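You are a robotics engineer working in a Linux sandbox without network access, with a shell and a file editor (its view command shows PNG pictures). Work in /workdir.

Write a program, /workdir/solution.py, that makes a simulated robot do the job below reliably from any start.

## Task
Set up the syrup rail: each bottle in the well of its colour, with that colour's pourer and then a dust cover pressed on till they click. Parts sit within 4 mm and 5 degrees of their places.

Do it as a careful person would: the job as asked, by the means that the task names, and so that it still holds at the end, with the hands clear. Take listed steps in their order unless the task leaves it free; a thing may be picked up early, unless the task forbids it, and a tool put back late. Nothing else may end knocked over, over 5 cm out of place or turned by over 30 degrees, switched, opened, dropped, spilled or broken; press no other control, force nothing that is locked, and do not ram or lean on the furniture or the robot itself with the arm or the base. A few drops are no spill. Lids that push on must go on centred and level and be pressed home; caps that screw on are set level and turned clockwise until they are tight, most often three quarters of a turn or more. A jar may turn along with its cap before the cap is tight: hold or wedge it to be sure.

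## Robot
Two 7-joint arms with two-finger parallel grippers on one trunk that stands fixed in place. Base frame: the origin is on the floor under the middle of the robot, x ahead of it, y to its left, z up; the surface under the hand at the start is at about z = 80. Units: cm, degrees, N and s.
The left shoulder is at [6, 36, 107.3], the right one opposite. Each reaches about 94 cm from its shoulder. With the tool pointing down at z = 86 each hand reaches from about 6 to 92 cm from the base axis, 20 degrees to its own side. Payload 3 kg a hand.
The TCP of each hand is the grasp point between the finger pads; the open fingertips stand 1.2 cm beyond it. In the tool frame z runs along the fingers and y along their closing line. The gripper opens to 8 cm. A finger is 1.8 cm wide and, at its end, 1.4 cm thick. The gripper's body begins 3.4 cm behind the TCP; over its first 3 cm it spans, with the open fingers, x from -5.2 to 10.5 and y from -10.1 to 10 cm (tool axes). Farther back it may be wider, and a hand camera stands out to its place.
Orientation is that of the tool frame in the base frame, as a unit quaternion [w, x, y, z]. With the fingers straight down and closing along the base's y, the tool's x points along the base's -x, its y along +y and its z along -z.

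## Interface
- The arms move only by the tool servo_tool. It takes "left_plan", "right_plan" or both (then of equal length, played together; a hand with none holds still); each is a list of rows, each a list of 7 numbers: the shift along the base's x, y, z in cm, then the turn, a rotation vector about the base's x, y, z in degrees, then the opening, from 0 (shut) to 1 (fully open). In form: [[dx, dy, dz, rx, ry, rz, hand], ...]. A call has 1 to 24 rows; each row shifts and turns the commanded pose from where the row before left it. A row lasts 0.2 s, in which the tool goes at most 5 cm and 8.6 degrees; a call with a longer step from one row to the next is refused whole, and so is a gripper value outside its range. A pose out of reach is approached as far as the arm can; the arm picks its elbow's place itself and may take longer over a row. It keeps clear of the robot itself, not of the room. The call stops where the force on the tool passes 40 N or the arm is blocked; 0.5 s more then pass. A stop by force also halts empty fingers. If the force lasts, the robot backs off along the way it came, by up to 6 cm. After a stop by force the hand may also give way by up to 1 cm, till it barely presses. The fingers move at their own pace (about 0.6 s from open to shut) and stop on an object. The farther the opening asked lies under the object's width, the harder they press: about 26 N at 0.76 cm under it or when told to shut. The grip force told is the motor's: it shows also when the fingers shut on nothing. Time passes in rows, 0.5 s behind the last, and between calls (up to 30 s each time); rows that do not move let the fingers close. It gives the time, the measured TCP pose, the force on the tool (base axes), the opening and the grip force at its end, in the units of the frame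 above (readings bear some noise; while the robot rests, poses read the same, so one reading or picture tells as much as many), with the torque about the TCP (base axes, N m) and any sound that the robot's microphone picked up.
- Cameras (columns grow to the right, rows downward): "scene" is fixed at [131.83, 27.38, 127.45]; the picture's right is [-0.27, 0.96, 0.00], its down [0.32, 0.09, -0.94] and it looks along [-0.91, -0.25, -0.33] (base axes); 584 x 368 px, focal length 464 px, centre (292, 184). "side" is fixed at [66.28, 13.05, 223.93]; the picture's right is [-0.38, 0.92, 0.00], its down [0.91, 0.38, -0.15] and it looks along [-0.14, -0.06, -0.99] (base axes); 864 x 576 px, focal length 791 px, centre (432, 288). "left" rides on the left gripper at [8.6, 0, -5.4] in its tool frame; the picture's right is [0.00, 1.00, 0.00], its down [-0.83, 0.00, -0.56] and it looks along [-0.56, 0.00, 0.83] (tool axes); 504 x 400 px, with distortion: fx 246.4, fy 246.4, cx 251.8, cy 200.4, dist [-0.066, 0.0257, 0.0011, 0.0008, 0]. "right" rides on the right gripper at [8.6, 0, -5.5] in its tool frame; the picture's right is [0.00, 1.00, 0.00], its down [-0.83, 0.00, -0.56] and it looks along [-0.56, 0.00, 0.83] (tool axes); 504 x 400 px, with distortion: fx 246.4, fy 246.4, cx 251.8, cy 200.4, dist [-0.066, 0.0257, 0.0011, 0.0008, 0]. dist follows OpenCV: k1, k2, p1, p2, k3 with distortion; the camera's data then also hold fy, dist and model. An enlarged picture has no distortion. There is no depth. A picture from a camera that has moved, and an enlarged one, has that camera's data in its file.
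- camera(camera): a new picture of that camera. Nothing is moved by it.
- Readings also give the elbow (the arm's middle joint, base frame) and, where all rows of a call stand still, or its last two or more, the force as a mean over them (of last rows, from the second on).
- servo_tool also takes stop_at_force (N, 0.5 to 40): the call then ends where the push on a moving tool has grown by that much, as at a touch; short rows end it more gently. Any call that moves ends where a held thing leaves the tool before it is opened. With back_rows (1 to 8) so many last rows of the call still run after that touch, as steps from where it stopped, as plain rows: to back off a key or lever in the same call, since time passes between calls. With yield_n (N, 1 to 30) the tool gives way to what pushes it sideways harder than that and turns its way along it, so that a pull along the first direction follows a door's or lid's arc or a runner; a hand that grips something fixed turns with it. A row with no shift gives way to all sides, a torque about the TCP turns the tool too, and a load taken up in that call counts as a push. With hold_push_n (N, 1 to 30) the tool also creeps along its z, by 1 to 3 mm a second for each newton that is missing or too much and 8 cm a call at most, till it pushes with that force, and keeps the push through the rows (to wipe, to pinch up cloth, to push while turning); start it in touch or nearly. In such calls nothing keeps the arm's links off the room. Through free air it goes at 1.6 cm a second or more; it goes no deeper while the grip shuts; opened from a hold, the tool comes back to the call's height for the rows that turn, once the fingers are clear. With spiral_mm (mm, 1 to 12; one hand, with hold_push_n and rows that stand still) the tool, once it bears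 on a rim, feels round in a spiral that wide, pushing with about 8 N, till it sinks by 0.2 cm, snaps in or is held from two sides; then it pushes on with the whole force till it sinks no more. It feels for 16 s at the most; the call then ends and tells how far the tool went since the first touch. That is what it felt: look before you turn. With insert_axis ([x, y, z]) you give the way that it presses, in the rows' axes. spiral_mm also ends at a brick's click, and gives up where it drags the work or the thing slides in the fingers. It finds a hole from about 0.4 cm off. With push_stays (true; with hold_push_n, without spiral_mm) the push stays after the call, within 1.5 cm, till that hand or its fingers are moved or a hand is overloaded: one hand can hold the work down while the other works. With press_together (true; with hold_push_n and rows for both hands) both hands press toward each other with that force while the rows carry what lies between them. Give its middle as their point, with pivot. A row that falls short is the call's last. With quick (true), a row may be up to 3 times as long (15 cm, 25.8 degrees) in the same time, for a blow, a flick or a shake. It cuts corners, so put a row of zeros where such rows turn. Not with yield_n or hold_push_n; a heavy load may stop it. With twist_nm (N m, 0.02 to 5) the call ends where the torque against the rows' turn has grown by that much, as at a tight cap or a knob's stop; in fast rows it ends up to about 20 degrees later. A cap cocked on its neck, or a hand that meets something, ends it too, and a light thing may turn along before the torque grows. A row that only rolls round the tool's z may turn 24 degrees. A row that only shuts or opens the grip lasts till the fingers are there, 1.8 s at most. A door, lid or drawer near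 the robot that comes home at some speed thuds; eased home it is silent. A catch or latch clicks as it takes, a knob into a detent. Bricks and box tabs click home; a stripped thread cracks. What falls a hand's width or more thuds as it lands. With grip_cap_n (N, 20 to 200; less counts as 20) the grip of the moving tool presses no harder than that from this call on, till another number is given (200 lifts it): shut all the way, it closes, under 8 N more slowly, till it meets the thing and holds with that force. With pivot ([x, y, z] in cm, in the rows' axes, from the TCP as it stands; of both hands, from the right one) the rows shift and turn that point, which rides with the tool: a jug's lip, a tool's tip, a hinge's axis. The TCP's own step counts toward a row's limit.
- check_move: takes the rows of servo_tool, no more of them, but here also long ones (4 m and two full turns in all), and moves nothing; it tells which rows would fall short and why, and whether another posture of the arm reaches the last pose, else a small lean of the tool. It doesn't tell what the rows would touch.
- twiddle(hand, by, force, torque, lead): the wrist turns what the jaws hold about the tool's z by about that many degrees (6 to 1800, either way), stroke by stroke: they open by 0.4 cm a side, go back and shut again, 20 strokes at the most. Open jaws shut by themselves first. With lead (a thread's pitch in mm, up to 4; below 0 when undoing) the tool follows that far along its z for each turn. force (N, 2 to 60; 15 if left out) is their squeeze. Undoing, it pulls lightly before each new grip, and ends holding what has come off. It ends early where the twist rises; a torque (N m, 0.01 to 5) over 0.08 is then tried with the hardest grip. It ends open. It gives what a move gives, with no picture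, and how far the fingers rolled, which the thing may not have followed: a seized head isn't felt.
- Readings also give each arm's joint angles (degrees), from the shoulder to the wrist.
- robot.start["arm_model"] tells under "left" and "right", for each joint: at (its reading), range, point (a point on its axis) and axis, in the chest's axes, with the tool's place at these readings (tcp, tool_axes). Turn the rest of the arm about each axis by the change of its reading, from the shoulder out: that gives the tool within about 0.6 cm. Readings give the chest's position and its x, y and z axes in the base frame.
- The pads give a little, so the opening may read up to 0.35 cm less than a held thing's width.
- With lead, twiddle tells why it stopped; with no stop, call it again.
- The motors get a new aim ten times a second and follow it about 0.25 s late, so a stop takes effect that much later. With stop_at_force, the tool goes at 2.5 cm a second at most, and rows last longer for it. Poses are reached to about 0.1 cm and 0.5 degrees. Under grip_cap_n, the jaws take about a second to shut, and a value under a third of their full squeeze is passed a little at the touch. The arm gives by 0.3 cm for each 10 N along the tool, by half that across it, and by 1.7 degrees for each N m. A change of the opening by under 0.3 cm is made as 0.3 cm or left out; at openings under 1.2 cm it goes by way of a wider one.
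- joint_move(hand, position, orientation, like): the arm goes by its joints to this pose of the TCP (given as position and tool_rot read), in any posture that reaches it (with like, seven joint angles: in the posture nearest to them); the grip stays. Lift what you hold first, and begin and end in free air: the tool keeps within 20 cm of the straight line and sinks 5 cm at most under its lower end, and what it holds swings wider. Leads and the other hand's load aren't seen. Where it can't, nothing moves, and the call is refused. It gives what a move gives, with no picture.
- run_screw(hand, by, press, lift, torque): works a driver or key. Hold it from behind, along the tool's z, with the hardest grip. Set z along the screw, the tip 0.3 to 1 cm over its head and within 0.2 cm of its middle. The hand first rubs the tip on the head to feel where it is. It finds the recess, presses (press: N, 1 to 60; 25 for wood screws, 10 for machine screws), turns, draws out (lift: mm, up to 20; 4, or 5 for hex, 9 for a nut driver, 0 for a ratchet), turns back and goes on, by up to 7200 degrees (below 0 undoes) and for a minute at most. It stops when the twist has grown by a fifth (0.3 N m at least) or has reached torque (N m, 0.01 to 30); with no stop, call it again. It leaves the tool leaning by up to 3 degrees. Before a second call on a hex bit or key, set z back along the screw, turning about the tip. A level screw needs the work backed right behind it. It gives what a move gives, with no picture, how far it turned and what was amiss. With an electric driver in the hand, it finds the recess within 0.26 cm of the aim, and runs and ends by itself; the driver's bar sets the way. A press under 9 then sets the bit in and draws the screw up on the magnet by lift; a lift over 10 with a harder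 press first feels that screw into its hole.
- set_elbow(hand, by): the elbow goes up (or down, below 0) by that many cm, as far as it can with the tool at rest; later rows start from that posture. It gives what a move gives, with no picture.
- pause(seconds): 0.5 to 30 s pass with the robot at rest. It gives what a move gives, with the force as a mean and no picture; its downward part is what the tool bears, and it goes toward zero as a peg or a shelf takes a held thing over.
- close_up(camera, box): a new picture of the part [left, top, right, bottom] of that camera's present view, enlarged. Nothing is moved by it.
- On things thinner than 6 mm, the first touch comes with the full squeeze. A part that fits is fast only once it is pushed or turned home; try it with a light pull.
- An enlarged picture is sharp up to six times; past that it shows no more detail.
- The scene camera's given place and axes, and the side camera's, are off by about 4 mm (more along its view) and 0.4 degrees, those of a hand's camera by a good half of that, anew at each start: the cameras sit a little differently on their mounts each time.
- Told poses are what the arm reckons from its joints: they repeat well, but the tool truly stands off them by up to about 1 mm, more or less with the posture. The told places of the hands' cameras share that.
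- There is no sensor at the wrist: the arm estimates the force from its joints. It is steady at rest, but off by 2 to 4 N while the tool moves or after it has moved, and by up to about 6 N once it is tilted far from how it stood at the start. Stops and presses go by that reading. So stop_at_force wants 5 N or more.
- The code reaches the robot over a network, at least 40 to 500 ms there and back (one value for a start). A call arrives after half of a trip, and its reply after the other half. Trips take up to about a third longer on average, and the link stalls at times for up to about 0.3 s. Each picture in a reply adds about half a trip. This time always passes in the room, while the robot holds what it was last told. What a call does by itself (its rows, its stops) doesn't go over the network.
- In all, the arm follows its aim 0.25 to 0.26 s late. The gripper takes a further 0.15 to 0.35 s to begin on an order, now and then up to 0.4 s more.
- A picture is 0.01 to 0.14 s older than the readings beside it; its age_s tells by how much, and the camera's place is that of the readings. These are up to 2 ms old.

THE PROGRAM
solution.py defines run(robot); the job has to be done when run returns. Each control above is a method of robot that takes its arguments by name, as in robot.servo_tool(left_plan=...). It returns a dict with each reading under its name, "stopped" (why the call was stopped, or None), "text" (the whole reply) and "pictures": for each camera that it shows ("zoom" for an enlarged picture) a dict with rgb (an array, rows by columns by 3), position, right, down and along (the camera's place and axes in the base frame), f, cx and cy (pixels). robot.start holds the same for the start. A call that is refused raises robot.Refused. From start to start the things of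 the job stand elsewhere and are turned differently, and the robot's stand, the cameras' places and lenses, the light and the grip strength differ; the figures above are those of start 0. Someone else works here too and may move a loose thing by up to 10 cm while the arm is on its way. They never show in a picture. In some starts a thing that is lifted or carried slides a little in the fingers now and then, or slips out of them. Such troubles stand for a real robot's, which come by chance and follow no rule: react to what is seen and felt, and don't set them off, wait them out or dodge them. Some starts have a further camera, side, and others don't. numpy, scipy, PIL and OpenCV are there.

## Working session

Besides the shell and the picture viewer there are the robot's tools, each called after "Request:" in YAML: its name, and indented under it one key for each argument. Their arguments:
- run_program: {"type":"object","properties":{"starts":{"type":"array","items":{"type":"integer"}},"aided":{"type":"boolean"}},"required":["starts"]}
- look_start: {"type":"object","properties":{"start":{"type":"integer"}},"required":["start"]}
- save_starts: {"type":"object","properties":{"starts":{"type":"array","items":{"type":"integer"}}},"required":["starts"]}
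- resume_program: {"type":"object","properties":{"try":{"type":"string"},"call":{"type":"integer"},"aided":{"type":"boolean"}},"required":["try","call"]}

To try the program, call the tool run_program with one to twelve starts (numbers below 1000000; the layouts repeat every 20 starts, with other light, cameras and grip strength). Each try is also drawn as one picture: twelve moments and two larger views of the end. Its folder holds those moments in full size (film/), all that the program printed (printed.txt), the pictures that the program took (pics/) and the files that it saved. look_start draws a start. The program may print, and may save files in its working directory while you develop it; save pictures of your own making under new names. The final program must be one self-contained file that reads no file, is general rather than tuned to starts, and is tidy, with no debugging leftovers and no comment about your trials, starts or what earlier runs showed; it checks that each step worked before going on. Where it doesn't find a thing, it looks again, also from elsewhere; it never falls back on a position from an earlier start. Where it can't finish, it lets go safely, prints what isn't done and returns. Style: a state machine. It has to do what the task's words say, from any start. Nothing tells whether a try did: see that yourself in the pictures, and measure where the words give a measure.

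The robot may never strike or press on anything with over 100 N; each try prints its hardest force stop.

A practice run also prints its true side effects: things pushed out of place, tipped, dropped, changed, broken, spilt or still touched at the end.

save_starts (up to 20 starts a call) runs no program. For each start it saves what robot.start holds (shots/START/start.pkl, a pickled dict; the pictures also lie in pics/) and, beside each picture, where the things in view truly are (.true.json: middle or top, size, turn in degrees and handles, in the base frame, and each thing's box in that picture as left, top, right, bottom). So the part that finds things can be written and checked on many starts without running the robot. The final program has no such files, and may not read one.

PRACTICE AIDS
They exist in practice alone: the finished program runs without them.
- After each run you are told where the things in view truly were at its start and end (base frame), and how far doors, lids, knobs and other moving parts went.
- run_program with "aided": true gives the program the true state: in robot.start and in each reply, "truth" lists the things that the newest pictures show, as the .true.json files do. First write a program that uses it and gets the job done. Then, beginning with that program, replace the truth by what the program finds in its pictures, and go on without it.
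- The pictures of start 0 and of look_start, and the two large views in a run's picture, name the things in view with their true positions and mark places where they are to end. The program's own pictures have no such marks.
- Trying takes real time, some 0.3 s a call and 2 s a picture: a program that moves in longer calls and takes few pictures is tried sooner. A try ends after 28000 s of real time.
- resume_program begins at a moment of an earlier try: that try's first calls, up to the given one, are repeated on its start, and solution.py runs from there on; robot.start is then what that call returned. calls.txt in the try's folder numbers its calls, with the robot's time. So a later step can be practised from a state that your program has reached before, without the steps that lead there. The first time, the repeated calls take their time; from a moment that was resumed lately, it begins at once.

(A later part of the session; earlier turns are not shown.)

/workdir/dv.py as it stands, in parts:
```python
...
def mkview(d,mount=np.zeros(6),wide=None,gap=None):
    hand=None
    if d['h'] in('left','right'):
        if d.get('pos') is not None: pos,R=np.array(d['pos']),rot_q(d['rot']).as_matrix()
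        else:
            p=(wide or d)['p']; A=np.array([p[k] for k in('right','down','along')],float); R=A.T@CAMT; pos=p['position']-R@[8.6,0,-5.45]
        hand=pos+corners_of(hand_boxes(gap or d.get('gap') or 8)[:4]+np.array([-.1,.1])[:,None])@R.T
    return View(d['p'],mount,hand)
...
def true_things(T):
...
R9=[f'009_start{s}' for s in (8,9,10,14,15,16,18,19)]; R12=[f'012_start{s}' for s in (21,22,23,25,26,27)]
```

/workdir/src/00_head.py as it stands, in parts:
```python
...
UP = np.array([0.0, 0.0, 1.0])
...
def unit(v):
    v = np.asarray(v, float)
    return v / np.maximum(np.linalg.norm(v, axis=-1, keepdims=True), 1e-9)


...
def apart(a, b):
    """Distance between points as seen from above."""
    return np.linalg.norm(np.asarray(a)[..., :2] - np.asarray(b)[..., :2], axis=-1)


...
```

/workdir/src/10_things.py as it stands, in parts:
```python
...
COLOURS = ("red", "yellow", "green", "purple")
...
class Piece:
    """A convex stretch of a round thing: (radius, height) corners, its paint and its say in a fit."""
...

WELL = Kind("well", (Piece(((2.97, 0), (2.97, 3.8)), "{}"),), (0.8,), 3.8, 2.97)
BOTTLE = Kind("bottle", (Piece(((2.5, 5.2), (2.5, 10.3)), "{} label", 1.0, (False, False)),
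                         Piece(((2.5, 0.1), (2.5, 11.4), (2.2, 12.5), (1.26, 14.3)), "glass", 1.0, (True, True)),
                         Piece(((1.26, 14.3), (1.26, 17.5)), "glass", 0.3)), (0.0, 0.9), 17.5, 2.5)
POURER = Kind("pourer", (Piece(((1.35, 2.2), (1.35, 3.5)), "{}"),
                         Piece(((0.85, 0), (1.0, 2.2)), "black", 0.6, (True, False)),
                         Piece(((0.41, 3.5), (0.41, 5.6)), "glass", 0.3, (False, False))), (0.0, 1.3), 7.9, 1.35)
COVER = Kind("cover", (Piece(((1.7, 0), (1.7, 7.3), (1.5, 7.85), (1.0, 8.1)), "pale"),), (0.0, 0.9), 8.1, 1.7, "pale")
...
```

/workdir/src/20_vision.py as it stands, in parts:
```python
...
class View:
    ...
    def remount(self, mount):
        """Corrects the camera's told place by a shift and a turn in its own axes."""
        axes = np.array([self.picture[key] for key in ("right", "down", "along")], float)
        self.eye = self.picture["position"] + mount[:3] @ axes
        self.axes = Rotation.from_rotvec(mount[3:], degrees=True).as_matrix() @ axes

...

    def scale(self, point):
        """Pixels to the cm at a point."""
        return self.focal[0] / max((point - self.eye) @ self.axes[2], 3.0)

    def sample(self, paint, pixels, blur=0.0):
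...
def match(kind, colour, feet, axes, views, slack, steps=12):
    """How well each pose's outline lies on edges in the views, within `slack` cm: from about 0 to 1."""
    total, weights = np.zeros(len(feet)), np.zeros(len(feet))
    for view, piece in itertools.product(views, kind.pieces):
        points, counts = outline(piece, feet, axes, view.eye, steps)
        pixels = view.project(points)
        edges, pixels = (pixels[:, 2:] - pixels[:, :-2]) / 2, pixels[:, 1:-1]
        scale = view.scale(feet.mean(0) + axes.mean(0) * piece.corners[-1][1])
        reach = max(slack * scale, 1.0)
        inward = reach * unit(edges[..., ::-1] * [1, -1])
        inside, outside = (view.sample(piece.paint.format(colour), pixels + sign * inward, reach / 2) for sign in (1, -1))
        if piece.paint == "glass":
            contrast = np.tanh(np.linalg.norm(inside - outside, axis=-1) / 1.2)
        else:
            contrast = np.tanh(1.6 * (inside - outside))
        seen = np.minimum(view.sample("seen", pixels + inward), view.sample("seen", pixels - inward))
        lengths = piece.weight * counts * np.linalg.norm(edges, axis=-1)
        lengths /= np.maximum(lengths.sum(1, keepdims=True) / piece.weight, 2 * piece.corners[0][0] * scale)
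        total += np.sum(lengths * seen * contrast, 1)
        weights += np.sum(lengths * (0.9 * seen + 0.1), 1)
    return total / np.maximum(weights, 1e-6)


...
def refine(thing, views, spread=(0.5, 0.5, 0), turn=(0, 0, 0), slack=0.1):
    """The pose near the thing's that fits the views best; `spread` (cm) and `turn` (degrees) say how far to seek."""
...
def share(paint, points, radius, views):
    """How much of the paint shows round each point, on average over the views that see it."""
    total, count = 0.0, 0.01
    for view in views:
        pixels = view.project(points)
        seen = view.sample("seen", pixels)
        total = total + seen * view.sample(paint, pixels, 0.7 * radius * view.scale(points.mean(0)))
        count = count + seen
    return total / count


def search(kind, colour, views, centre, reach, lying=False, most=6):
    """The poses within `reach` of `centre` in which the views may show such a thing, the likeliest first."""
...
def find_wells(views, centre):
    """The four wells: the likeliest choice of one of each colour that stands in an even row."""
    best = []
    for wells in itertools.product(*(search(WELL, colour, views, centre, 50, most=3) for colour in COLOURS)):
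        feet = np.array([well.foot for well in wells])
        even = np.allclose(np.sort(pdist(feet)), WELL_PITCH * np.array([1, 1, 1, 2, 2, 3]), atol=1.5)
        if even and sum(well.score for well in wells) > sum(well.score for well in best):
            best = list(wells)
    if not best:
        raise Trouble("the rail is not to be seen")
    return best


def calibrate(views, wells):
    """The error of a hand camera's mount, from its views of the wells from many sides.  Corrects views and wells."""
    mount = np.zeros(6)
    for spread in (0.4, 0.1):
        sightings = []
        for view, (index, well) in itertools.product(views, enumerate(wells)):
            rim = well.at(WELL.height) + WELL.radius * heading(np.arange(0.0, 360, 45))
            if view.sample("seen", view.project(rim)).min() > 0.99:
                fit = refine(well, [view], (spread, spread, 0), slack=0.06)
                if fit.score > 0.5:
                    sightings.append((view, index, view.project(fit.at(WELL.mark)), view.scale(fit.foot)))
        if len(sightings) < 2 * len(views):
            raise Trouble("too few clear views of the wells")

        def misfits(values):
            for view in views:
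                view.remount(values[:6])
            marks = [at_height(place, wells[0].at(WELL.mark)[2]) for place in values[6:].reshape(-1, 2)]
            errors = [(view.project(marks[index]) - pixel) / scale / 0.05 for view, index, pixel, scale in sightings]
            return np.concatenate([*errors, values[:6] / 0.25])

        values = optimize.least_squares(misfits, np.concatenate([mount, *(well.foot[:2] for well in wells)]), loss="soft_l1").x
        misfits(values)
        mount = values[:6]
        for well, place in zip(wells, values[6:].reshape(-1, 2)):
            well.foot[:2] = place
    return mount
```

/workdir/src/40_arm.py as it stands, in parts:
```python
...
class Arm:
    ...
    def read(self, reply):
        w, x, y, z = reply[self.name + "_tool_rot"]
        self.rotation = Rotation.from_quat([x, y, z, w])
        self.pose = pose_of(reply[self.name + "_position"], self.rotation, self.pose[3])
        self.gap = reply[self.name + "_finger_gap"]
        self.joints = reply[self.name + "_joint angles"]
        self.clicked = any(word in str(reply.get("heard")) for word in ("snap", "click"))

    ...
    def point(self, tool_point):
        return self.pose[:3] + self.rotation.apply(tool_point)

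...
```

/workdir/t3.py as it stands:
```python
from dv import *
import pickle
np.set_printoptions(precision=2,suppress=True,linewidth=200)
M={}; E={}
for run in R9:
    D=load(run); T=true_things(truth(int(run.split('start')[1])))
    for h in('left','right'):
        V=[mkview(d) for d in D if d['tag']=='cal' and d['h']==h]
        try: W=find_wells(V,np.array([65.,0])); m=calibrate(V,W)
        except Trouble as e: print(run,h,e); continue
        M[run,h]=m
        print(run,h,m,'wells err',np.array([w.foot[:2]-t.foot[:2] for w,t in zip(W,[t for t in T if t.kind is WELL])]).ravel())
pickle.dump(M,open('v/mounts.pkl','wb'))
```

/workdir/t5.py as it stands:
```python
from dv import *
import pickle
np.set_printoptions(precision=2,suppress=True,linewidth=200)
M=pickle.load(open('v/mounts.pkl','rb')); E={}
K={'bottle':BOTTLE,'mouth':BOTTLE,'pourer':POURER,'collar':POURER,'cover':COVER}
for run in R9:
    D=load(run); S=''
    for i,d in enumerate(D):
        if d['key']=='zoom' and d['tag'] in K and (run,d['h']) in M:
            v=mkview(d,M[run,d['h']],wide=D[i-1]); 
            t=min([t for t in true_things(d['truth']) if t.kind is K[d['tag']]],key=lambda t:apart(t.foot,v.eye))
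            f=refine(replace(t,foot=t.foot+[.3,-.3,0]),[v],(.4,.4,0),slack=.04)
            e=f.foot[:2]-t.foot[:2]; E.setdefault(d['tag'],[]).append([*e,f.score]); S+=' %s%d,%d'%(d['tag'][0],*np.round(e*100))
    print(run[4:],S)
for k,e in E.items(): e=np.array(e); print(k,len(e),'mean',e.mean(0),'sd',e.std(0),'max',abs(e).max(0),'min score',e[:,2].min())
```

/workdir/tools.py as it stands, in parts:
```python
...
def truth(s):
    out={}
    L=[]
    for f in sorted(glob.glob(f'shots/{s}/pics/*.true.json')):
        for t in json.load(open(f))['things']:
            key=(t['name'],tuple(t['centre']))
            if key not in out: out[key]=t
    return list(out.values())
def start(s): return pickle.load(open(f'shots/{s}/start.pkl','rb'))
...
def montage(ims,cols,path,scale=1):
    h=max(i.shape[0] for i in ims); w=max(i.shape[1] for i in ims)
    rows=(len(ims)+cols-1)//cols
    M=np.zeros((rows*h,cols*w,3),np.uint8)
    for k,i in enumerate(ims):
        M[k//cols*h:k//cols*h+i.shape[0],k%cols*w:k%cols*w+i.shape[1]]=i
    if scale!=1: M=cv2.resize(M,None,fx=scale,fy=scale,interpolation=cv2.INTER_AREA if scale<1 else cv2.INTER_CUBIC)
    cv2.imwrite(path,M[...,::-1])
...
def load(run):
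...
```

View /workdir/v/b2.png

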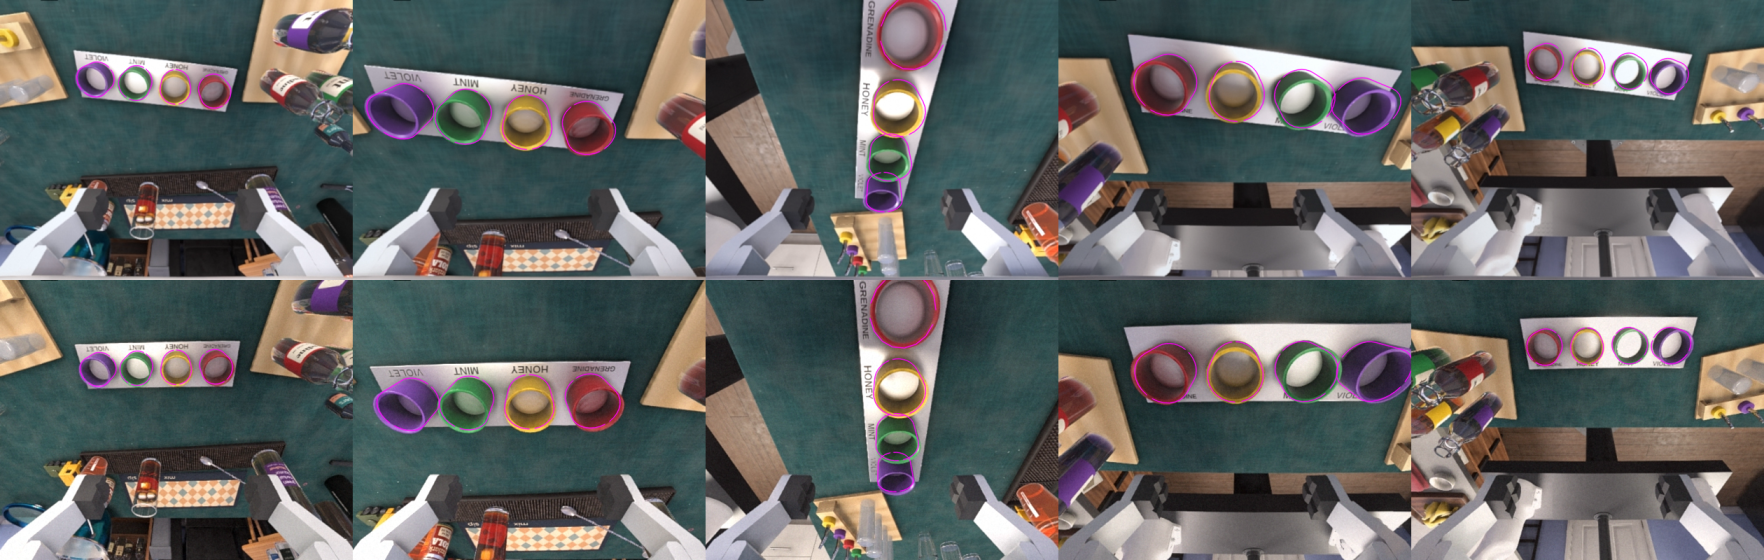

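```bash
cd /workdir && cat > t4.py <<'EOF'
from dv import *
np.set_printoptions(precision=2,suppress=True,linewidth=200)
ims=[]
for run in (R9[0],R9[3],R9[7]):
    D=load(run); V=[mkview(d) for d in D if d['tag']=='cal' and d['h']=='left']
    W=[t for t in true_things(truth(int(run.split('start')[1]))) if t.kind is WELL]
    print([round(refine(W[1],[v]).score,2) for v in V], refine(W[1],V,slack=.2).score,match(WELL,'yellow',W[1].foot[None],UP[None],V,1.2,3))
    for v in V[1::2]:
        p=v.paints; c=np.dstack([p['red']+p['yellow']+.6*p['purple'],p['green']+p['yellow'],p['purple']])
        ims+=[v.picture['rgb'][30:230],(np.clip(c,0,1)*255).astype(np.uint8)[30:230]]
montage(ims,4,'v/b2.png',0.9)
EOF
python t4.py
```

```text
[np.float64(0.63), np.float64(0.69), np.float64(0.52), np.float64(0.58), np.float64(0.54)] 0.36929180447213994 [0.33]
[np.float64(0.82), np.float64(0.54), np.float64(0.5), np.float64(0.53), np.float64(0.8)] 0.5642316160571375 [0.31]
[np.float64(0.43), np.float64(0.56), np.float64(0.37), np.float64(0.48), np.float64(0.39)] 0.38047436007070007 [0.28]
```

View /workdir/v/b2.png

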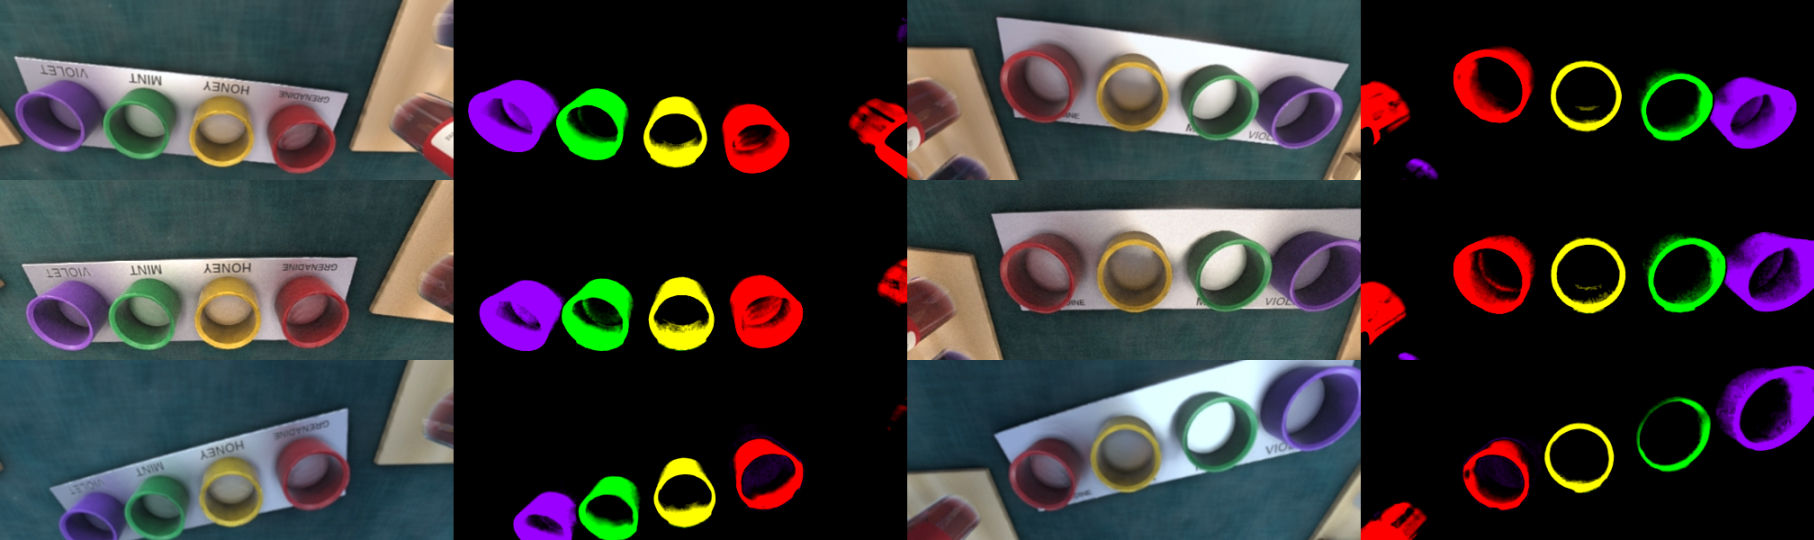

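```bash
cd /workdir && python - <<'EOF'
s=open('src/20_vision.py').read()
s=s.replace('''    def scale(self, point):
        """Pixels to the cm at a point."""
        return self.focal[0] / max((point - self.eye) @ self.axes[2], 3.0)''','''    def scale(self, points):
        """Pixels to the cm at each point."""
        return self.focal[0] / np.maximum((points - self.eye) @ self.axes[2], 5.0)''')
s=s.replace('''        scale = view.scale(feet.mean(0) + axes.mean(0) * piece.corners[-1][1])
        reach = max(slack * scale, 1.0)
        inward = reach * unit(edges[..., ::-1] * [1, -1])
        inside, outside = (view.sample(piece.paint.format(colour), pixels + sign * inward, reach / 2) for sign in (1, -1))''','''        scale = view.scale(feet + axes * piece.corners[-1][1])[:, None]
        reach = np.maximum(slack * scale, 1.0)
        inward = reach[..., None] * unit(edges[..., ::-1] * [1, -1])
        inside, outside = (view.sample(piece.paint.format(colour), pixels + sign * inward, np.median(reach) / 2)
                           for sign in (1, -1))''')
s=s.replace('0.7 * radius * view.scale(points.mean(0)))','0.7 * radius * np.median(view.scale(points)))')
s=s.replace('centre, 50, most=3)','centre, 50)')
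open('src/20_vision.py','w').write(s)
s=open('src/10_things.py').read().replace('((2.97, 0), (2.97, 3.8))','((2.97, 3.7), (2.97, 3.8))'); open('src/10_things.py','w').write(s)
EOF
python t3.py; python t5.py
```

```text
009_start8 left [ 0.31  0.    0.04 -0.31  0.03  0.06] wells err [ 0.02  0.01 -0.05  0.08 -0.08  0.14 -0.15  0.08]
009_start8 right too few clear views of the wells
009_start9 left [ 0.18 -0.    0.29  0.08 -0.2  -0.1 ] wells err [-0.12 -0.03 -0.03  0.01 -0.    0.03  0.05 -0.03]
009_start9 right [ 0.18 -0.13 -0.09  0.04 -0.1  -0.04] wells err [-0.18 -0.06 -0.11 -0.17 -0.05 -0.09 -0.04 -0.08]
009_start10 left [-0.04  0.12 -0.14 -0.23  0.15  0.09] wells err [ 0.06 -0.04  0.02  0.05 -0.    0.16 -0.05  0.12]
009_start10 right [-0.07 -0.01 -0.06  0.09 -0.07 -0.07] wells err [ 0.11 -0.03  0.09 -0.12  0.03 -0.04 -0.    0.01]
009_start14 left too few clear views of the wells
009_start14 right too few clear views of the wells
009_start15 left [ 0.04  0.04  0.21 -0.02 -0.19 -0.1 ] wells err [0.06 0.   0.08 0.03 0.06 0.03 0.08 0.01]
009_start15 right [-0.26  0.04 -0.11  0.19 -0.08 -0.09] wells err [ 0.09  0.1   0.14 -0.08  0.07 -0.02  0.04 -0.03]
009_start16 left [ 0.02 -0.03 -0.06 -0.08 -0.1  -0.06] wells err [ 0.11 -0.07  0.05  0.03 -0.02  0.12 -0.07  0.18]
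009_start16 right [-0.21  0.03  0.19 -0.11 -0.04 -0.07] wells err [ 0.03 -0.01  0.02 -0.11  0.01 -0.09 -0.05 -0.09]
009_start18 left [-0.03  0.21  0.02  0.06 -0.04 -0.04] wells err [-0.15 -0.   -0.1   0.13 -0.02  0.27  0.02  0.2 ]
009_start18 right [ 0.06 -0.05  0.31  0.03 -0.03 -0.01] wells err [-0.31  0.01 -0.18 -0.12 -0.09 -0.02 -0.05  0.05]
009_start19 left the rail is not to be seen
009_start19 right [-0.16  0.    0.17  0.01 -0.07 -0.08] wells err [ 0.02  0.07  0.02 -0.06  0.02  0.01  0.01  0.04]
start8  b-7,0 b-7,-1 b-78,57 b-9,-1
start9  b-5,-10 b-3,-13 b-2,-13 b1,-11 p-8,-6 m-7,-11 p-10,0 m-16,-5 p-6,1 m-8,-12 p-9,-3 m-9,-13 c-6,-4 c-14,-6 c-6,2 c-12,-8 c-7,-4 c-13,-3 c-5,-9 c-3,-5
start10  b-16,11 b-13,7 b-11,14 b-8,18 p-4,-3 m1,-10 p8,-2 m-3,-10 p4,-1 m3,7 p2,1 m-2,-23 c8,-3
start14 
start15  b4,5 b10,-4 b10,-2 b4,-6 p11,7 m-151,50 c10,4 c-10,12 c10,1 c-10,12
start16  b4,7 b1,7 b15,2 b10,8 p1,-1 m-6,1 p-1,3 m-9,0 p-3,-5 m-6,-1 p-1,-1 m-9,-7 c4,-3 c-5,-3 c3,-6 c-5,-5 c2,2
start18  b-15,19 b0,21 b-13,10 b-23,9 p-17,-4 m-33,33 p-15,-5 m-24,2 p-16,-4 m-16,-5 p-16,-4 m-18,-7 c-9,-1 c-9,-15 c-12,-4 c-13,-13 c-14,-1 c-8,-5 c-13,-5 c-17,-2
start19  p2,17 m4,5 p5,10 m7,9 p8,16 m6,13 p10,13 m8,13 c7,17 c14,7 c11,16 c4,9 c15,9 c3,11 c12,8 c8,6
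bottle 24 mean [-0.06  0.06  0.42] sd [0.18 0.14 0.08] max [0.78 0.57 0.58] min score 0.32361011857805355
pourer 21 mean [-0.03  0.01  0.76] sd [0.09 0.07 0.06] max [0.17 0.17 0.86] min score 0.6610643228968061
mouth 21 mean [-0.14  0.01  0.47] sd [0.32 0.16 0.1 ] max [1.51 0.5  0.57] min score 0.09755221315011615
cover 18 mean [0.   0.01 0.63] sd [0.09 0.07 0.02] max [0.15 0.17 0.68] min score 0.5774190519781346
collar 16 mean [-0.06 -0.01  0.76] sd [0.09 0.09 0.29] max [0.17 0.15 0.9 ] min score 0.0
```

```bash
cd /workdir && cat > t3.py <<'EOF'
from dv import *
import dv,pickle
np.set_printoptions(precision=2,suppress=True,linewidth=200)
def disc(r,p,w=1): return Piece(((r,3.75),(r,3.8)),p,w)
var={'rim':(disc(2.97,'{}'),),'rim+g':(disc(2.97,'{}'),disc(2.97,'glass')),'rim+gg':(disc(2.97,'{}'),disc(2.97,'glass'),disc(2.62,'glass')),'cyl':(Piece(((2.97,0),(2.97,3.8)),'{}'),)}
ls=optimize.least_squares
def spy(*a,**k):
    r=ls(*a,**k); dv.last=(np.sqrt(np.mean(r.fun[:-6]**2))*.05,len(r.fun)//2-3); return r
optimize.least_squares=spy
src=open('src/20_vision.py').read().replace('fit.score > 0.5','fit.score > 0.25'); exec(src,dv.__dict__)
VV={(run,h):[dv.mkview(d) for d in load(run) if d['tag']=='cal' and d['h']==h] for run in R9[:6] for h in('left','right')}
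for name,P in var.items():
    dv.WELL=replace(WELL,pieces=P); R=[];Ms=[];sc=[]
    for (run,h),V in VV.items():
        T=true_things(truth(int(run.split('start')[1]))); W=[replace(t,kind=dv.WELL) for t in T if t.kind.name=='well']
        for v in V: v.remount(np.zeros(6))
        m=dv.calibrate(V,W); R.append(dv.last); Ms.append(m); sc+=[dv.refine(w,V,(.05,.05,0)).score for w in W]
    print(name,'rms,n',np.mean(R,0)*[100,1],'max',np.max(R,0)[0],'mount mean',np.mean(Ms,0),'sd',np.std(Ms,0),'score',np.min(sc),np.mean(sc))
EOF
python t3.py
```

```text
rim rms,n [ 4.87 18.17] max 0.11425403125930944 mount mean [ 0.03 -0.03  0.08 -0.05 -0.03 -0.02] sd [0.16 0.09 0.16 0.14 0.12 0.08] score 0.20411561924093075 0.5797614475709189
rim+g rms,n [ 4.18 18.58] max 0.05258561436250963 mount mean [ 0.03 -0.06  0.1  -0.03 -0.03 -0.02] sd [0.17 0.1  0.25 0.15 0.11 0.07] score 0.4906966372312235 0.6053198375811416
rim+gg rms,n [ 3.79 18.67] max 0.054886648545488026 mount mean [ 0.04 -0.03  0.11 -0.07 -0.02 -0.01] sd [0.16 0.11 0.25 0.14 0.11 0.07] score 0.46437844033900044 0.5683278703677571
cyl rms,n [ 3.44 18.67] max 0.04912763536002526 mount mean [ 0.03 -0.06 -0.1  -0.06 -0.04 -0.02] sd [0.17 0.11 0.21 0.14 0.11 0.07] score 0.5500147386352756 0.6496882078544727
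```

```bash
cd /workdir && sed -i 's/((2.97, 3.7), (2.97, 3.8))/((2.97, 0), (2.97, 3.8))/' src/10_things.py && sed -i 's/fit.score > 0.5/fit.score > 0.35/' src/20_vision.py && cat > t3.py <<'EOF'
from dv import *
import pickle
M={}
for run in R9:
    D=load(run)
    for h in('left','right'):
        V=[mkview(d) for d in D if d['tag']=='cal' and d['h']==h]
        try: W=find_wells(V,np.array([65.,0])); M[run,h]=calibrate(V,W)
        except Trouble as e: print(run,h,e)
pickle.dump(M,open('v/mounts.pkl','wb'))
EOF
python t3.py; sed -i 's/(.4,.4,0),slack=.04/(.4,.4,.3),slack=.06/; s/f.foot\[:2\]-t.foot\[:2\]/f.foot-t.foot/; s/np.round(e\*100)/np.round(e[:2]*100)/; s/e\[:,2\].min/e[:,3].min/' t5.py; python t5.py
cat > t2.py <<'EOF'
from dv import *
import pickle
M=pickle.load(open('v/mounts.pkl','rb'))
for run in R9[:4]:
    D=load(run); T=true_things(truth(int(run.split('start')[1])))
    V=[mkview(d,M[run,d['h']]) for d in D if d['tag'] in('cal','survey') and d['p']['position'][2]>110]
    print(run,len(V))
    for kind in (BOTTLE,POURER,COVER):
        for col in (COLOURS if kind is not COVER else [None]):
            t0=time.time(); F=search(kind,col,V,np.array([55.,0]),55,most=4 if col else 7)
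            out=[]
            for f in F:
                n=min([t for t in T if t.kind is kind],key=lambda t:apart(t.foot,f.foot)); e=apart(n.foot,f.foot)
                out.append('%.2f:'%f.score+('%s %.2f %.1f'%((n.colour or 'c')[0],e,f.foot[2]-n.foot[2]) if e<1.5 else 'X(%d,%d)'%tuple(f.foot[:2])))
            print(' ',kind.name,col,*out,sep='  ')
EOF
python t2.py; grep -n "check_move" *.py | head -3
```

```text
start8  b-6,-6 b-6,-3 b-6,-5 b-7,-5 p0,3 m7,5 p4,3 m-5,6 p2,-3 m-3,-8 p-6,2 m-3,2 c-2,3 c-1,1 c4,5 c-6,3 c5,-1 c0,-2 c1,3 c-1,1
start9  b2,-10 b2,-14 b4,-12 b6,-13 p-1,-11 m4,-10 p-4,-5 m-15,-5 p0,-3 m1,-10 p-2,-5 m0,-15 c-1,-7 c-9,-2 c1,0 c-9,-5 c0,-7 c-8,-2 c2,-12 c3,-3
start10  b-2,1 b-3,-3 b-1,8 b0,4 p0,-2 m23,1 p13,1 m11,-1 p8,-1 m9,-3 p6,0 m3,-3 c13,-3
start14  b6,-7 b4,1 b1,2 b5,-4 p7,3 m-9,12 p-1,-2 m-6,14 p2,-3 m1,4 p4,7 m-1,3 c4,4 c-2,8 c8,2 c1,3 c2,-4 c-8,8 c9,-1 c-6,8
start15  b7,4 b11,-5 b12,1 b6,-8 p15,7 m-99,2 c13,5 c-14,39 c14,3 c-14,39
start16  b8,-7 b1,-10 b7,-1 b10,-4 p3,-2 m-7,3 p4,2 m-6,-2 p-2,-7 m-7,-4 p2,-1 m-6,-3 c5,-4 c-4,-2 c4,-6 c-3,-5 c2,2
start18  b1,6 b17,2 b3,-1 b-6,6 p-13,-7 m-9,-4 p-9,-6 m-11,-5 p-12,-5 m-6,-13 p-11,-5 m-8,-16 c-6,-1 c-6,-11 c-8,-3 c-10,-11 c-10,-1 c-5,-3 c-10,-4 c-14,-1
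start19  b-1,4 b0,7 b2,5 b3,3 p5,15 m10,-1 p7,8 m20,2 p11,17 m18,14 p11,11 m6,13 c8,15 c17,8 c12,14 c6,9 c16,7 c5,12 c13,6 c10,6
bottle 32 mean [ 0.02 -0.02 -0.31  0.68] sd [0.06 0.06 0.25 0.04] max [0.17 0.14 1.03 0.75] min score 0.6060376299101743
pourer 29 mean [ 0.02  0.01 -0.18  0.86] sd [0.07 0.06 0.11 0.02] max [0.15 0.17 0.32 0.9 ] min score 0.8323159267755643
mouth 29 mean [-0.03 -0.01 -0.52  0.66] sd [0.2  0.08 0.29 0.1 ] max [0.99 0.16 1.2  0.77] min score 0.20996423388761506
cover 26 mean [0.04 0.01 0.2  0.68] sd [0.07 0.06 0.09 0.03] max [0.16 0.15 0.35 0.73] min score 0.6295220286314298
collar 24 mean [-0.03  0.04 -0.07  0.81] sd [0.07 0.12 0.11 0.24] max [0.17 0.39 0.34 0.91] min score 0.0
009_start8 7
   bottle  red  0.38:r 0.09 -0.8  0.33:X(92,0)  0.27:X(89,0)  0.25:X(103,-16)
   bottle  yellow  0.39:y 0.15 0.1  0.24:X(57,11)  0.22:X(57,4)  0.19:X(50,-19)
   bottle  green  0.39:g 0.09 0.1  0.22:X(56,4)  0.20:X(57,-3)  0.20:X(56,-2)
   bottle  purple  0.37:p 0.08 -0.8  0.29:X(92,36)  0.22:X(56,-3)  0.19:X(51,-25)
   pourer  red  0.28:r 0.11 -0.0  0.21:X(89,-15)  0.18:X(61,19)  0.17:X(63,16)
   pourer  yellow  0.45:y 0.06 -0.0  0.21:X(90,-23)  0.15:X(62,8)  0.14:X(60,10)
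   pourer  green  0.23:g 0.14 -0.0  0.15:X(62,-1)  0.15:X(58,2)  0.14:X(61,1)
   pourer  purple  0.40:p 0.29 -0.0  0.16:X(60,-6)  0.16:X(61,-9)  0.16:X(59,-10)
   cover  None  0.13:X(39,52)  0.12:X(18,41)  0.08:X(15,35)  0.08:X(15,35)  0.08:X(21,-4)  0.07:X(15,33)  0.06:X(19,-16)
009_start9 7
   bottle  red  0.38:r 0.06 -0.8  0.31:X(91,0)  0.27:X(88,0)  0.21:X(59,22)
   bottle  yellow  0.43:y 0.06 0.1  0.28:X(58,16)  0.24:X(57,9)  0.18:X(53,-19)
   bottle  green  0.39:g 0.15 0.1  0.23:X(57,8)  0.20:X(63,8)  0.19:X(56,1)
   bottle  purple  0.51:p 0.13 0.1  0.22:X(52,-26)  0.21:X(56,0)  0.19:X(55,28)
   pourer  red  0.21:X(93,-1)  0.20:X(87,-14)  0.17:X(65,21)  0.17:X(63,22)
   pourer  yellow  0.44:y 0.07 -0.0  0.20:X(90,-22)  0.19:X(92,-24)  0.19:X(97,-26)
   pourer  green  0.27:g 0.43 -1.3  0.14:X(59,1)  0.13:X(62,2)  0.13:X(62,2)
   pourer  purple  0.38:p 0.25 -0.0  0.17:X(60,-4)  0.17:X(58,-6)  0.16:X(57,-1)
   cover  None  0.30:c 0.32 -0.9  0.12:X(18,41)  0.11:X(39,53)  0.10:X(21,-4)  0.10:X(16,-32)  0.09:X(22,-2)  0.08:X(15,36)
009_start10 7
   bottle  red  0.39:r 0.06 -0.8  0.34:X(91,0)  0.28:X(57,13)  0.25:X(102,-15)
   bottle  yellow  0.41:y 0.09 0.1  0.27:X(60,8)  0.26:X(57,12)  0.23:X(51,-17)
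   bottle  green  0.41:g 0.13 0.1  0.23:X(56,5)  0.21:X(55,-2)  0.20:X(60,-3)
   bottle  purple  0.46:p 0.05 0.1  0.22:X(60,-3)  0.22:X(56,-3)  0.18:X(52,-19)
   pourer  red  0.38:r 0.13 -0.0  0.21:X(87,-14)  0.20:X(61,18)  0.17:X(64,16)
   pourer  yellow  0.46:y 0.12 -0.0  0.15:X(63,9)  0.14:X(62,10)  0.14:X(62,6)
   pourer  green  0.30:g 0.13 -0.0  0.16:X(57,1)  0.14:X(61,0)  0.13:X(59,-2)
   pourer  purple  0.40:p 0.11 -0.0  0.17:X(59,-10)  0.17:X(59,-6)  0.16:X(56,-5)
   cover  None  0.48:c 0.12 0.0  0.39:c 0.11 0.0  0.35:c 0.49 -0.9  0.32:c 0.07 0.0  0.27:c 0.36 0.0  0.12:X(39,53)  0.09:X(19,41)
009_start14 7
   bottle  red  0.43:r 0.18 0.1  0.34:X(92,0)  0.26:X(59,12)  0.21:X(60,17)
   bottle  yellow  0.41:y 0.10 0.1  0.25:X(60,11)  0.24:X(60,3)  0.24:X(63,7)
   bottle  green  0.37:g 0.21 0.1  0.23:X(60,-3)  0.22:X(60,4)  0.19:X(65,2)
   bottle  purple  0.41:p 0.06 0.1  0.31:X(92,37)  0.26:X(88,34)  0.24:X(60,-4)
   pourer  red  0.29:r 0.08 -0.0  0.22:X(88,-14)  0.18:X(62,18)  0.18:X(65,16)
   pourer  yellow  0.36:y 0.05 -0.0  0.25:X(91,-24)  0.22:X(90,-23)  0.15:X(65,8)
   pourer  green  0.27:g 0.10 -0.0  0.15:X(65,-1)  0.14:X(61,0)  0.12:X(64,-2)
   pourer  purple  0.37:p 0.23 -0.0  0.17:X(62,-11)  0.16:X(64,-11)  0.16:X(65,-7)
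   cover  None  0.44:c 0.02 0.0  0.37:c 0.05 0.0  0.32:c 0.10 0.0  0.29:c 0.58 -0.9  0.15:X(39,53)  0.12:X(30,-21)  0.10:X(19,41)
```

```bash
cd /workdir && cat > t4.py <<'EOF'
from dv import *
for run in R12:
    D=load(run); seen=set()
    for i,d in enumerate(D):
        for t in d['truth']:
            if t['tilt']>20 and ('pourer' in t['name'] or 'cover' in t['name'] or 'syrup b' in t['name']):
                k=(t['name'],tuple(t['centre']))
                if k not in seen: seen.add(k); print(run[9:],i,t['name'],t['centre'],t['yaw'],t['tilt'],t['foot_top_z'],[x for x in t if x not in('name','centre','yaw','tilt','foot_top_z','size')])
print([(i,d['tag'],d['key']) for i,d in enumerate(D)])
print(start(0)['arm_model']['right']['range'])
EOF
python t4.py; grep -n "close " e8.py; grep -rn "check_move" runs/00[2-7]*/calls.txt | head -3
```

```text
21 6 mint syrup bottle [62.3, 41.8, 83.4] -31.0 90 [80.4, 86.4] []
21 14 purple pourer [49.7, -3.7, 81.3] 12.0 92 [79.6, 83.0] []
21 26 clear dust cover [52.2, 4.3, 81.7] 87.0 90 [79.6, 83.9] []
21 26 purple pourer [48.0, -3.8, 81.3] 179.0 92 [79.4, 83.2] []
21 28 clear dust cover [58.1, -17.3, 82.6] -160.0 90 [80.5, 84.7] []
21 28 clear dust cover [61.1, -40.4, 82.2] 25.0 98 [79.6, 84.8] []
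21 30 clear dust cover [78.3, -11.3, 81.7] -62.0 90 [79.6, 83.8] []
22 4 honey syrup bottle [46.6, 13.6, 82.5] -16.0 90 [79.7, 85.3] []
22 6 mint syrup bottle [65.1, 38.5, 83.4] -81.0 90 [80.6, 86.2] []
22 14 purple pourer [51.0, -4.3, 81.3] 144.0 92 [79.7, 82.9] []
22 22 green pourer [42.2, -24.9, 81.3] 40.0 92 [79.6, 83.0] []
23 6 mint syrup bottle [63.3, 31.9, 83.4] -101.0 90 [80.1, 86.7] []
23 14 purple pourer [49.1, -2.7, 81.3] 162.0 92 [79.7, 82.9] []
23 26 clear dust cover [50.2, 4.9, 81.7] 136.0 90 [79.7, 83.8] []
23 26 purple pourer [47.4, -3.4, 81.3] -159.0 92 [79.5, 83.1] []
23 30 clear dust cover [50.0, 5.1, 81.7] 135.0 90 [79.5, 84.0] []
23 30 clear dust cover [47.7, -0.6, 81.7] -117.0 90 [79.5, 83.9] []
23 30 purple pourer [46.6, -4.1, 81.3] -144.0 92 [79.7, 82.9] []
23 30 clear dust cover [57.4, -44.5, 82.2] 161.0 98 [79.6, 84.8] []
23 32 clear dust cover [75.1, -7.9, 81.7] -13.0 90 [79.6, 83.8] []
25 6 mint syrup bottle [62.1, 36.3, 83.4] -77.0 90 [80.4, 86.5] []
25 14 purple pourer [49.1, -2.8, 81.3] 176.0 92 [79.6, 83.0] []
25 22 green pourer [43.3, -48.3, 81.3] -162.0 92 [79.7, 82.9] []
25 26 clear dust cover [55.4, -3.3, 81.7] -45.0 90 [79.6, 83.9] []
25 30 clear dust cover [55.3, -3.3, 81.7] -45.0 90 [79.6, 83.8] []
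25 30 clear dust cover [49.0, 6.7, 81.7] 180.0 90 [79.6, 83.8] []
25 30 purple pourer [49.6, -2.8, 81.3] 15.0 92 [79.6, 83.0] []
25 34 clear dust cover [76.8, -8.4, 81.7] -25.0 90 [79.6, 83.8] []
25 38 clear dust cover [66.5, -50.8, 81.7] -105.0 90 [79.3, 84.1] []
26 6 mint syrup bottle [65.2, 35.6, 83.4] -98.0 90 [80.5, 86.2] []
26 14 purple pourer [50.1, -3.4, 81.3] 161.0 92 [79.7, 82.9] []
26 22 green pourer [23.9, -119.5, 1.3] 85.0 92 [-0.5, 3.1] []
26 22 clear dust cover [57.7, -26.8, 82.6] 21.0 90 [80.8, 84.4] []
26 22 clear dust cover [62.4, -40.4, 81.7] -119.0 90 [79.5, 84.0] []
26 24 clear dust cover [57.2, -27.1, 82.6] -160.0 90 [80.5, 84.7] []
26 25 clear dust cover [70.0, -27.4, 81.7] -43.0 90 [79.6, 83.9] []
27 6 mint syrup bottle [65.0, 37.2, 83.4] -76.0 90 [80.1, 86.7] []
27 14 purple pourer [49.3, -1.4, 81.3] 171.0 92 [79.7, 82.9] []
27 26 clear dust cover [48.7, 4.4, 81.7] -87.0 90 [79.7, 83.7] []
27 30 clear dust cover [48.6, 6.3, 81.7] -84.0 90 [79.2, 84.1] []
27 30 clear dust cover [50.7, 2.0, 81.7] -61.0 90 [79.2, 84.1] []
27 30 purple pourer [46.2, -1.7, 81.3] -168.0 92 [79.3, 83.3] []
[(0, 'survey0', 'left'), (1, 'survey0', 'right'), (2, 'held', 'left'), (3, 'held', 'left'), (4, 'x', 'scene'), (5, 'x', 'left'), (6, 'x', 'scene'), (7, 'x', 'left'), (8, 'gripped', 'right'), (9, 'held', 'right'), (10, 'x', 'scene'), (11, 'x', 'right'), (12, 'gripped', 'right'), (13, 'held', 'right'), (14, 'x', 'scene'), (15, 'x', 'right'), (16, 'gripped', 'right'), (17, 'held', 'right'), (18, 'x', 'scene'), (19, 'x', 'right'), (20, 'gripped', 'right'), (21, 'held', 'right'), (22, 'x', 'scene'), (23, 'x', 'right'), (24, 'gripped', 'right'), (25, 'held', 'right'), (26, 'x', 'scene'), (27, 'x', 'right'), (28, 'gripped', 'right'), (29, 'held', 'right'), (30, 'x', 'scene'),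 (31, 'x', 'right'), (32, 'gripped', 'right'), (33, 'held', 'right'), (34, 'x', 'scene'), (35, 'x', 'right'), (36, 'gripped', 'right'), (37, 'held', 'right'), (38, 'x', 'scene'), (39, 'x', 'right'), (40, 'survey', 'right'), (41, 'survey', 'right'), (42, 'survey', 'right'), (43, 'close red pourer 70.2 -18.5', 'right'), (44, 'close red pourer 70.2 -18.5', 'zoom'), (45, 'close red pourer 70.2 -18.5', 'right'), (46, 'close red pourer 70.2 -18.5', 'zoom'), (47, 'close clear dust cover 48.6 6.3', 'right'), (48, 'close clear dust cover 48.6 6.3', 'zoom'), (49, 'close clear dust cover 48.6 6.3', 'right'), (50, 'close clear dust cover 48.6 6.3', 'zoom'), (51, 'close yellow pourer 50.1 12.6', 'right'), (52, 'close yellow pourer 50.1 12.6', 'zoom'), (53, 'close yellow pourer 50.1 12.6', 'right'), (54, 'close yellow pourer 50.1 12.6', 'zoom'), (55, 'close clear dust cover 50.7 2.0', 'right'), (56, 'close clear dust cover 50.7 2.0', 'zoom'), (57, 'close clear dust cover 50.7 2.0', 'right'), (58, 'close clear dust cover 50.7 2.0', 'zoom'), (59, 'close green pourer 48.5 -37.9', 'right'), (60, 'close green pourer 48.5 -37.9', 'zoom'), (61, 'close green pourer 48.5 -37.9', 'right'), (62, 'close green pourer 48.5 -37.9', 'zoom'), (63, 'close clear dust cover 74.1 -14.0', 'right'), (64, 'close clear dust cover 74.1 -14.0', 'zoom'), (65, 'close clear dust cover 74.1 -14.0', 'right'), (66, 'close clear dust cover 74.1 -14.0', 'zoom'), (67, 'close purple pourer 46.2 -1.7', 'right'), (68, 'close purple pourer 46.2 -1.7', 'zoom'), (69, 'close purple pourer 46.2 -1.7', 'right'), (70, 'close purple pourer 46.2 -1.7', 'zoom'), (71, 'close clear dust cover 57.1 -38.7', 'right'), (72, 'close clear dust cover 57.1 -38.7', 'zoom'), (73, 'close clear dust cover 57.1 -38.7', 'right'), (74, 'close clear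 dust cover 57.1 -38.7', 'zoom'), (75, 'survey', 'left'), (76, 'survey', 'left'), (77, 'survey', 'left'), (78, 'close grenadine syrup bottle 58.7 21.0', 'left'), (79, 'close grenadine syrup bottle 58.7 21.0', 'zoom'), (80, 'close grenadine syrup bottle 58.7 21.0', 'left'), (81, 'close grenadine syrup bottle 58.7 21.0', 'zoom'), (82, 'close honey syrup bottle 50.3 24.4', 'left'), (83, 'close honey syrup bottle 50.3 24.4', 'zoom'), (84, 'close honey syrup bottle 50.3 24.4', 'left'), (85, 'close honey syrup bottle 50.3 24.4', 'zoom'), (86, 'close mint syrup bottle 65.0 37.2', 'left'), (87, 'close mint syrup bottle 65.0 37.2', 'zoom'), (88, 'close mint syrup bottle 65.0 37.2', 'left'), (89, 'close mint syrup bottle 65.0 37.2', 'zoom')]
[[-164.0, 164.0], [-99.0, 99.0], [-164.0, 164.0], [6.0, 174.0], [-164.0, 164.0], [-33.0, 179.0], [-209.0, 119.0]]
59:                    shot(r,a,'close '+t['name']+' %.1f %.1f'%tuple(c[:2]),c,12 if 'bottle' in t['name'] else 7)
```

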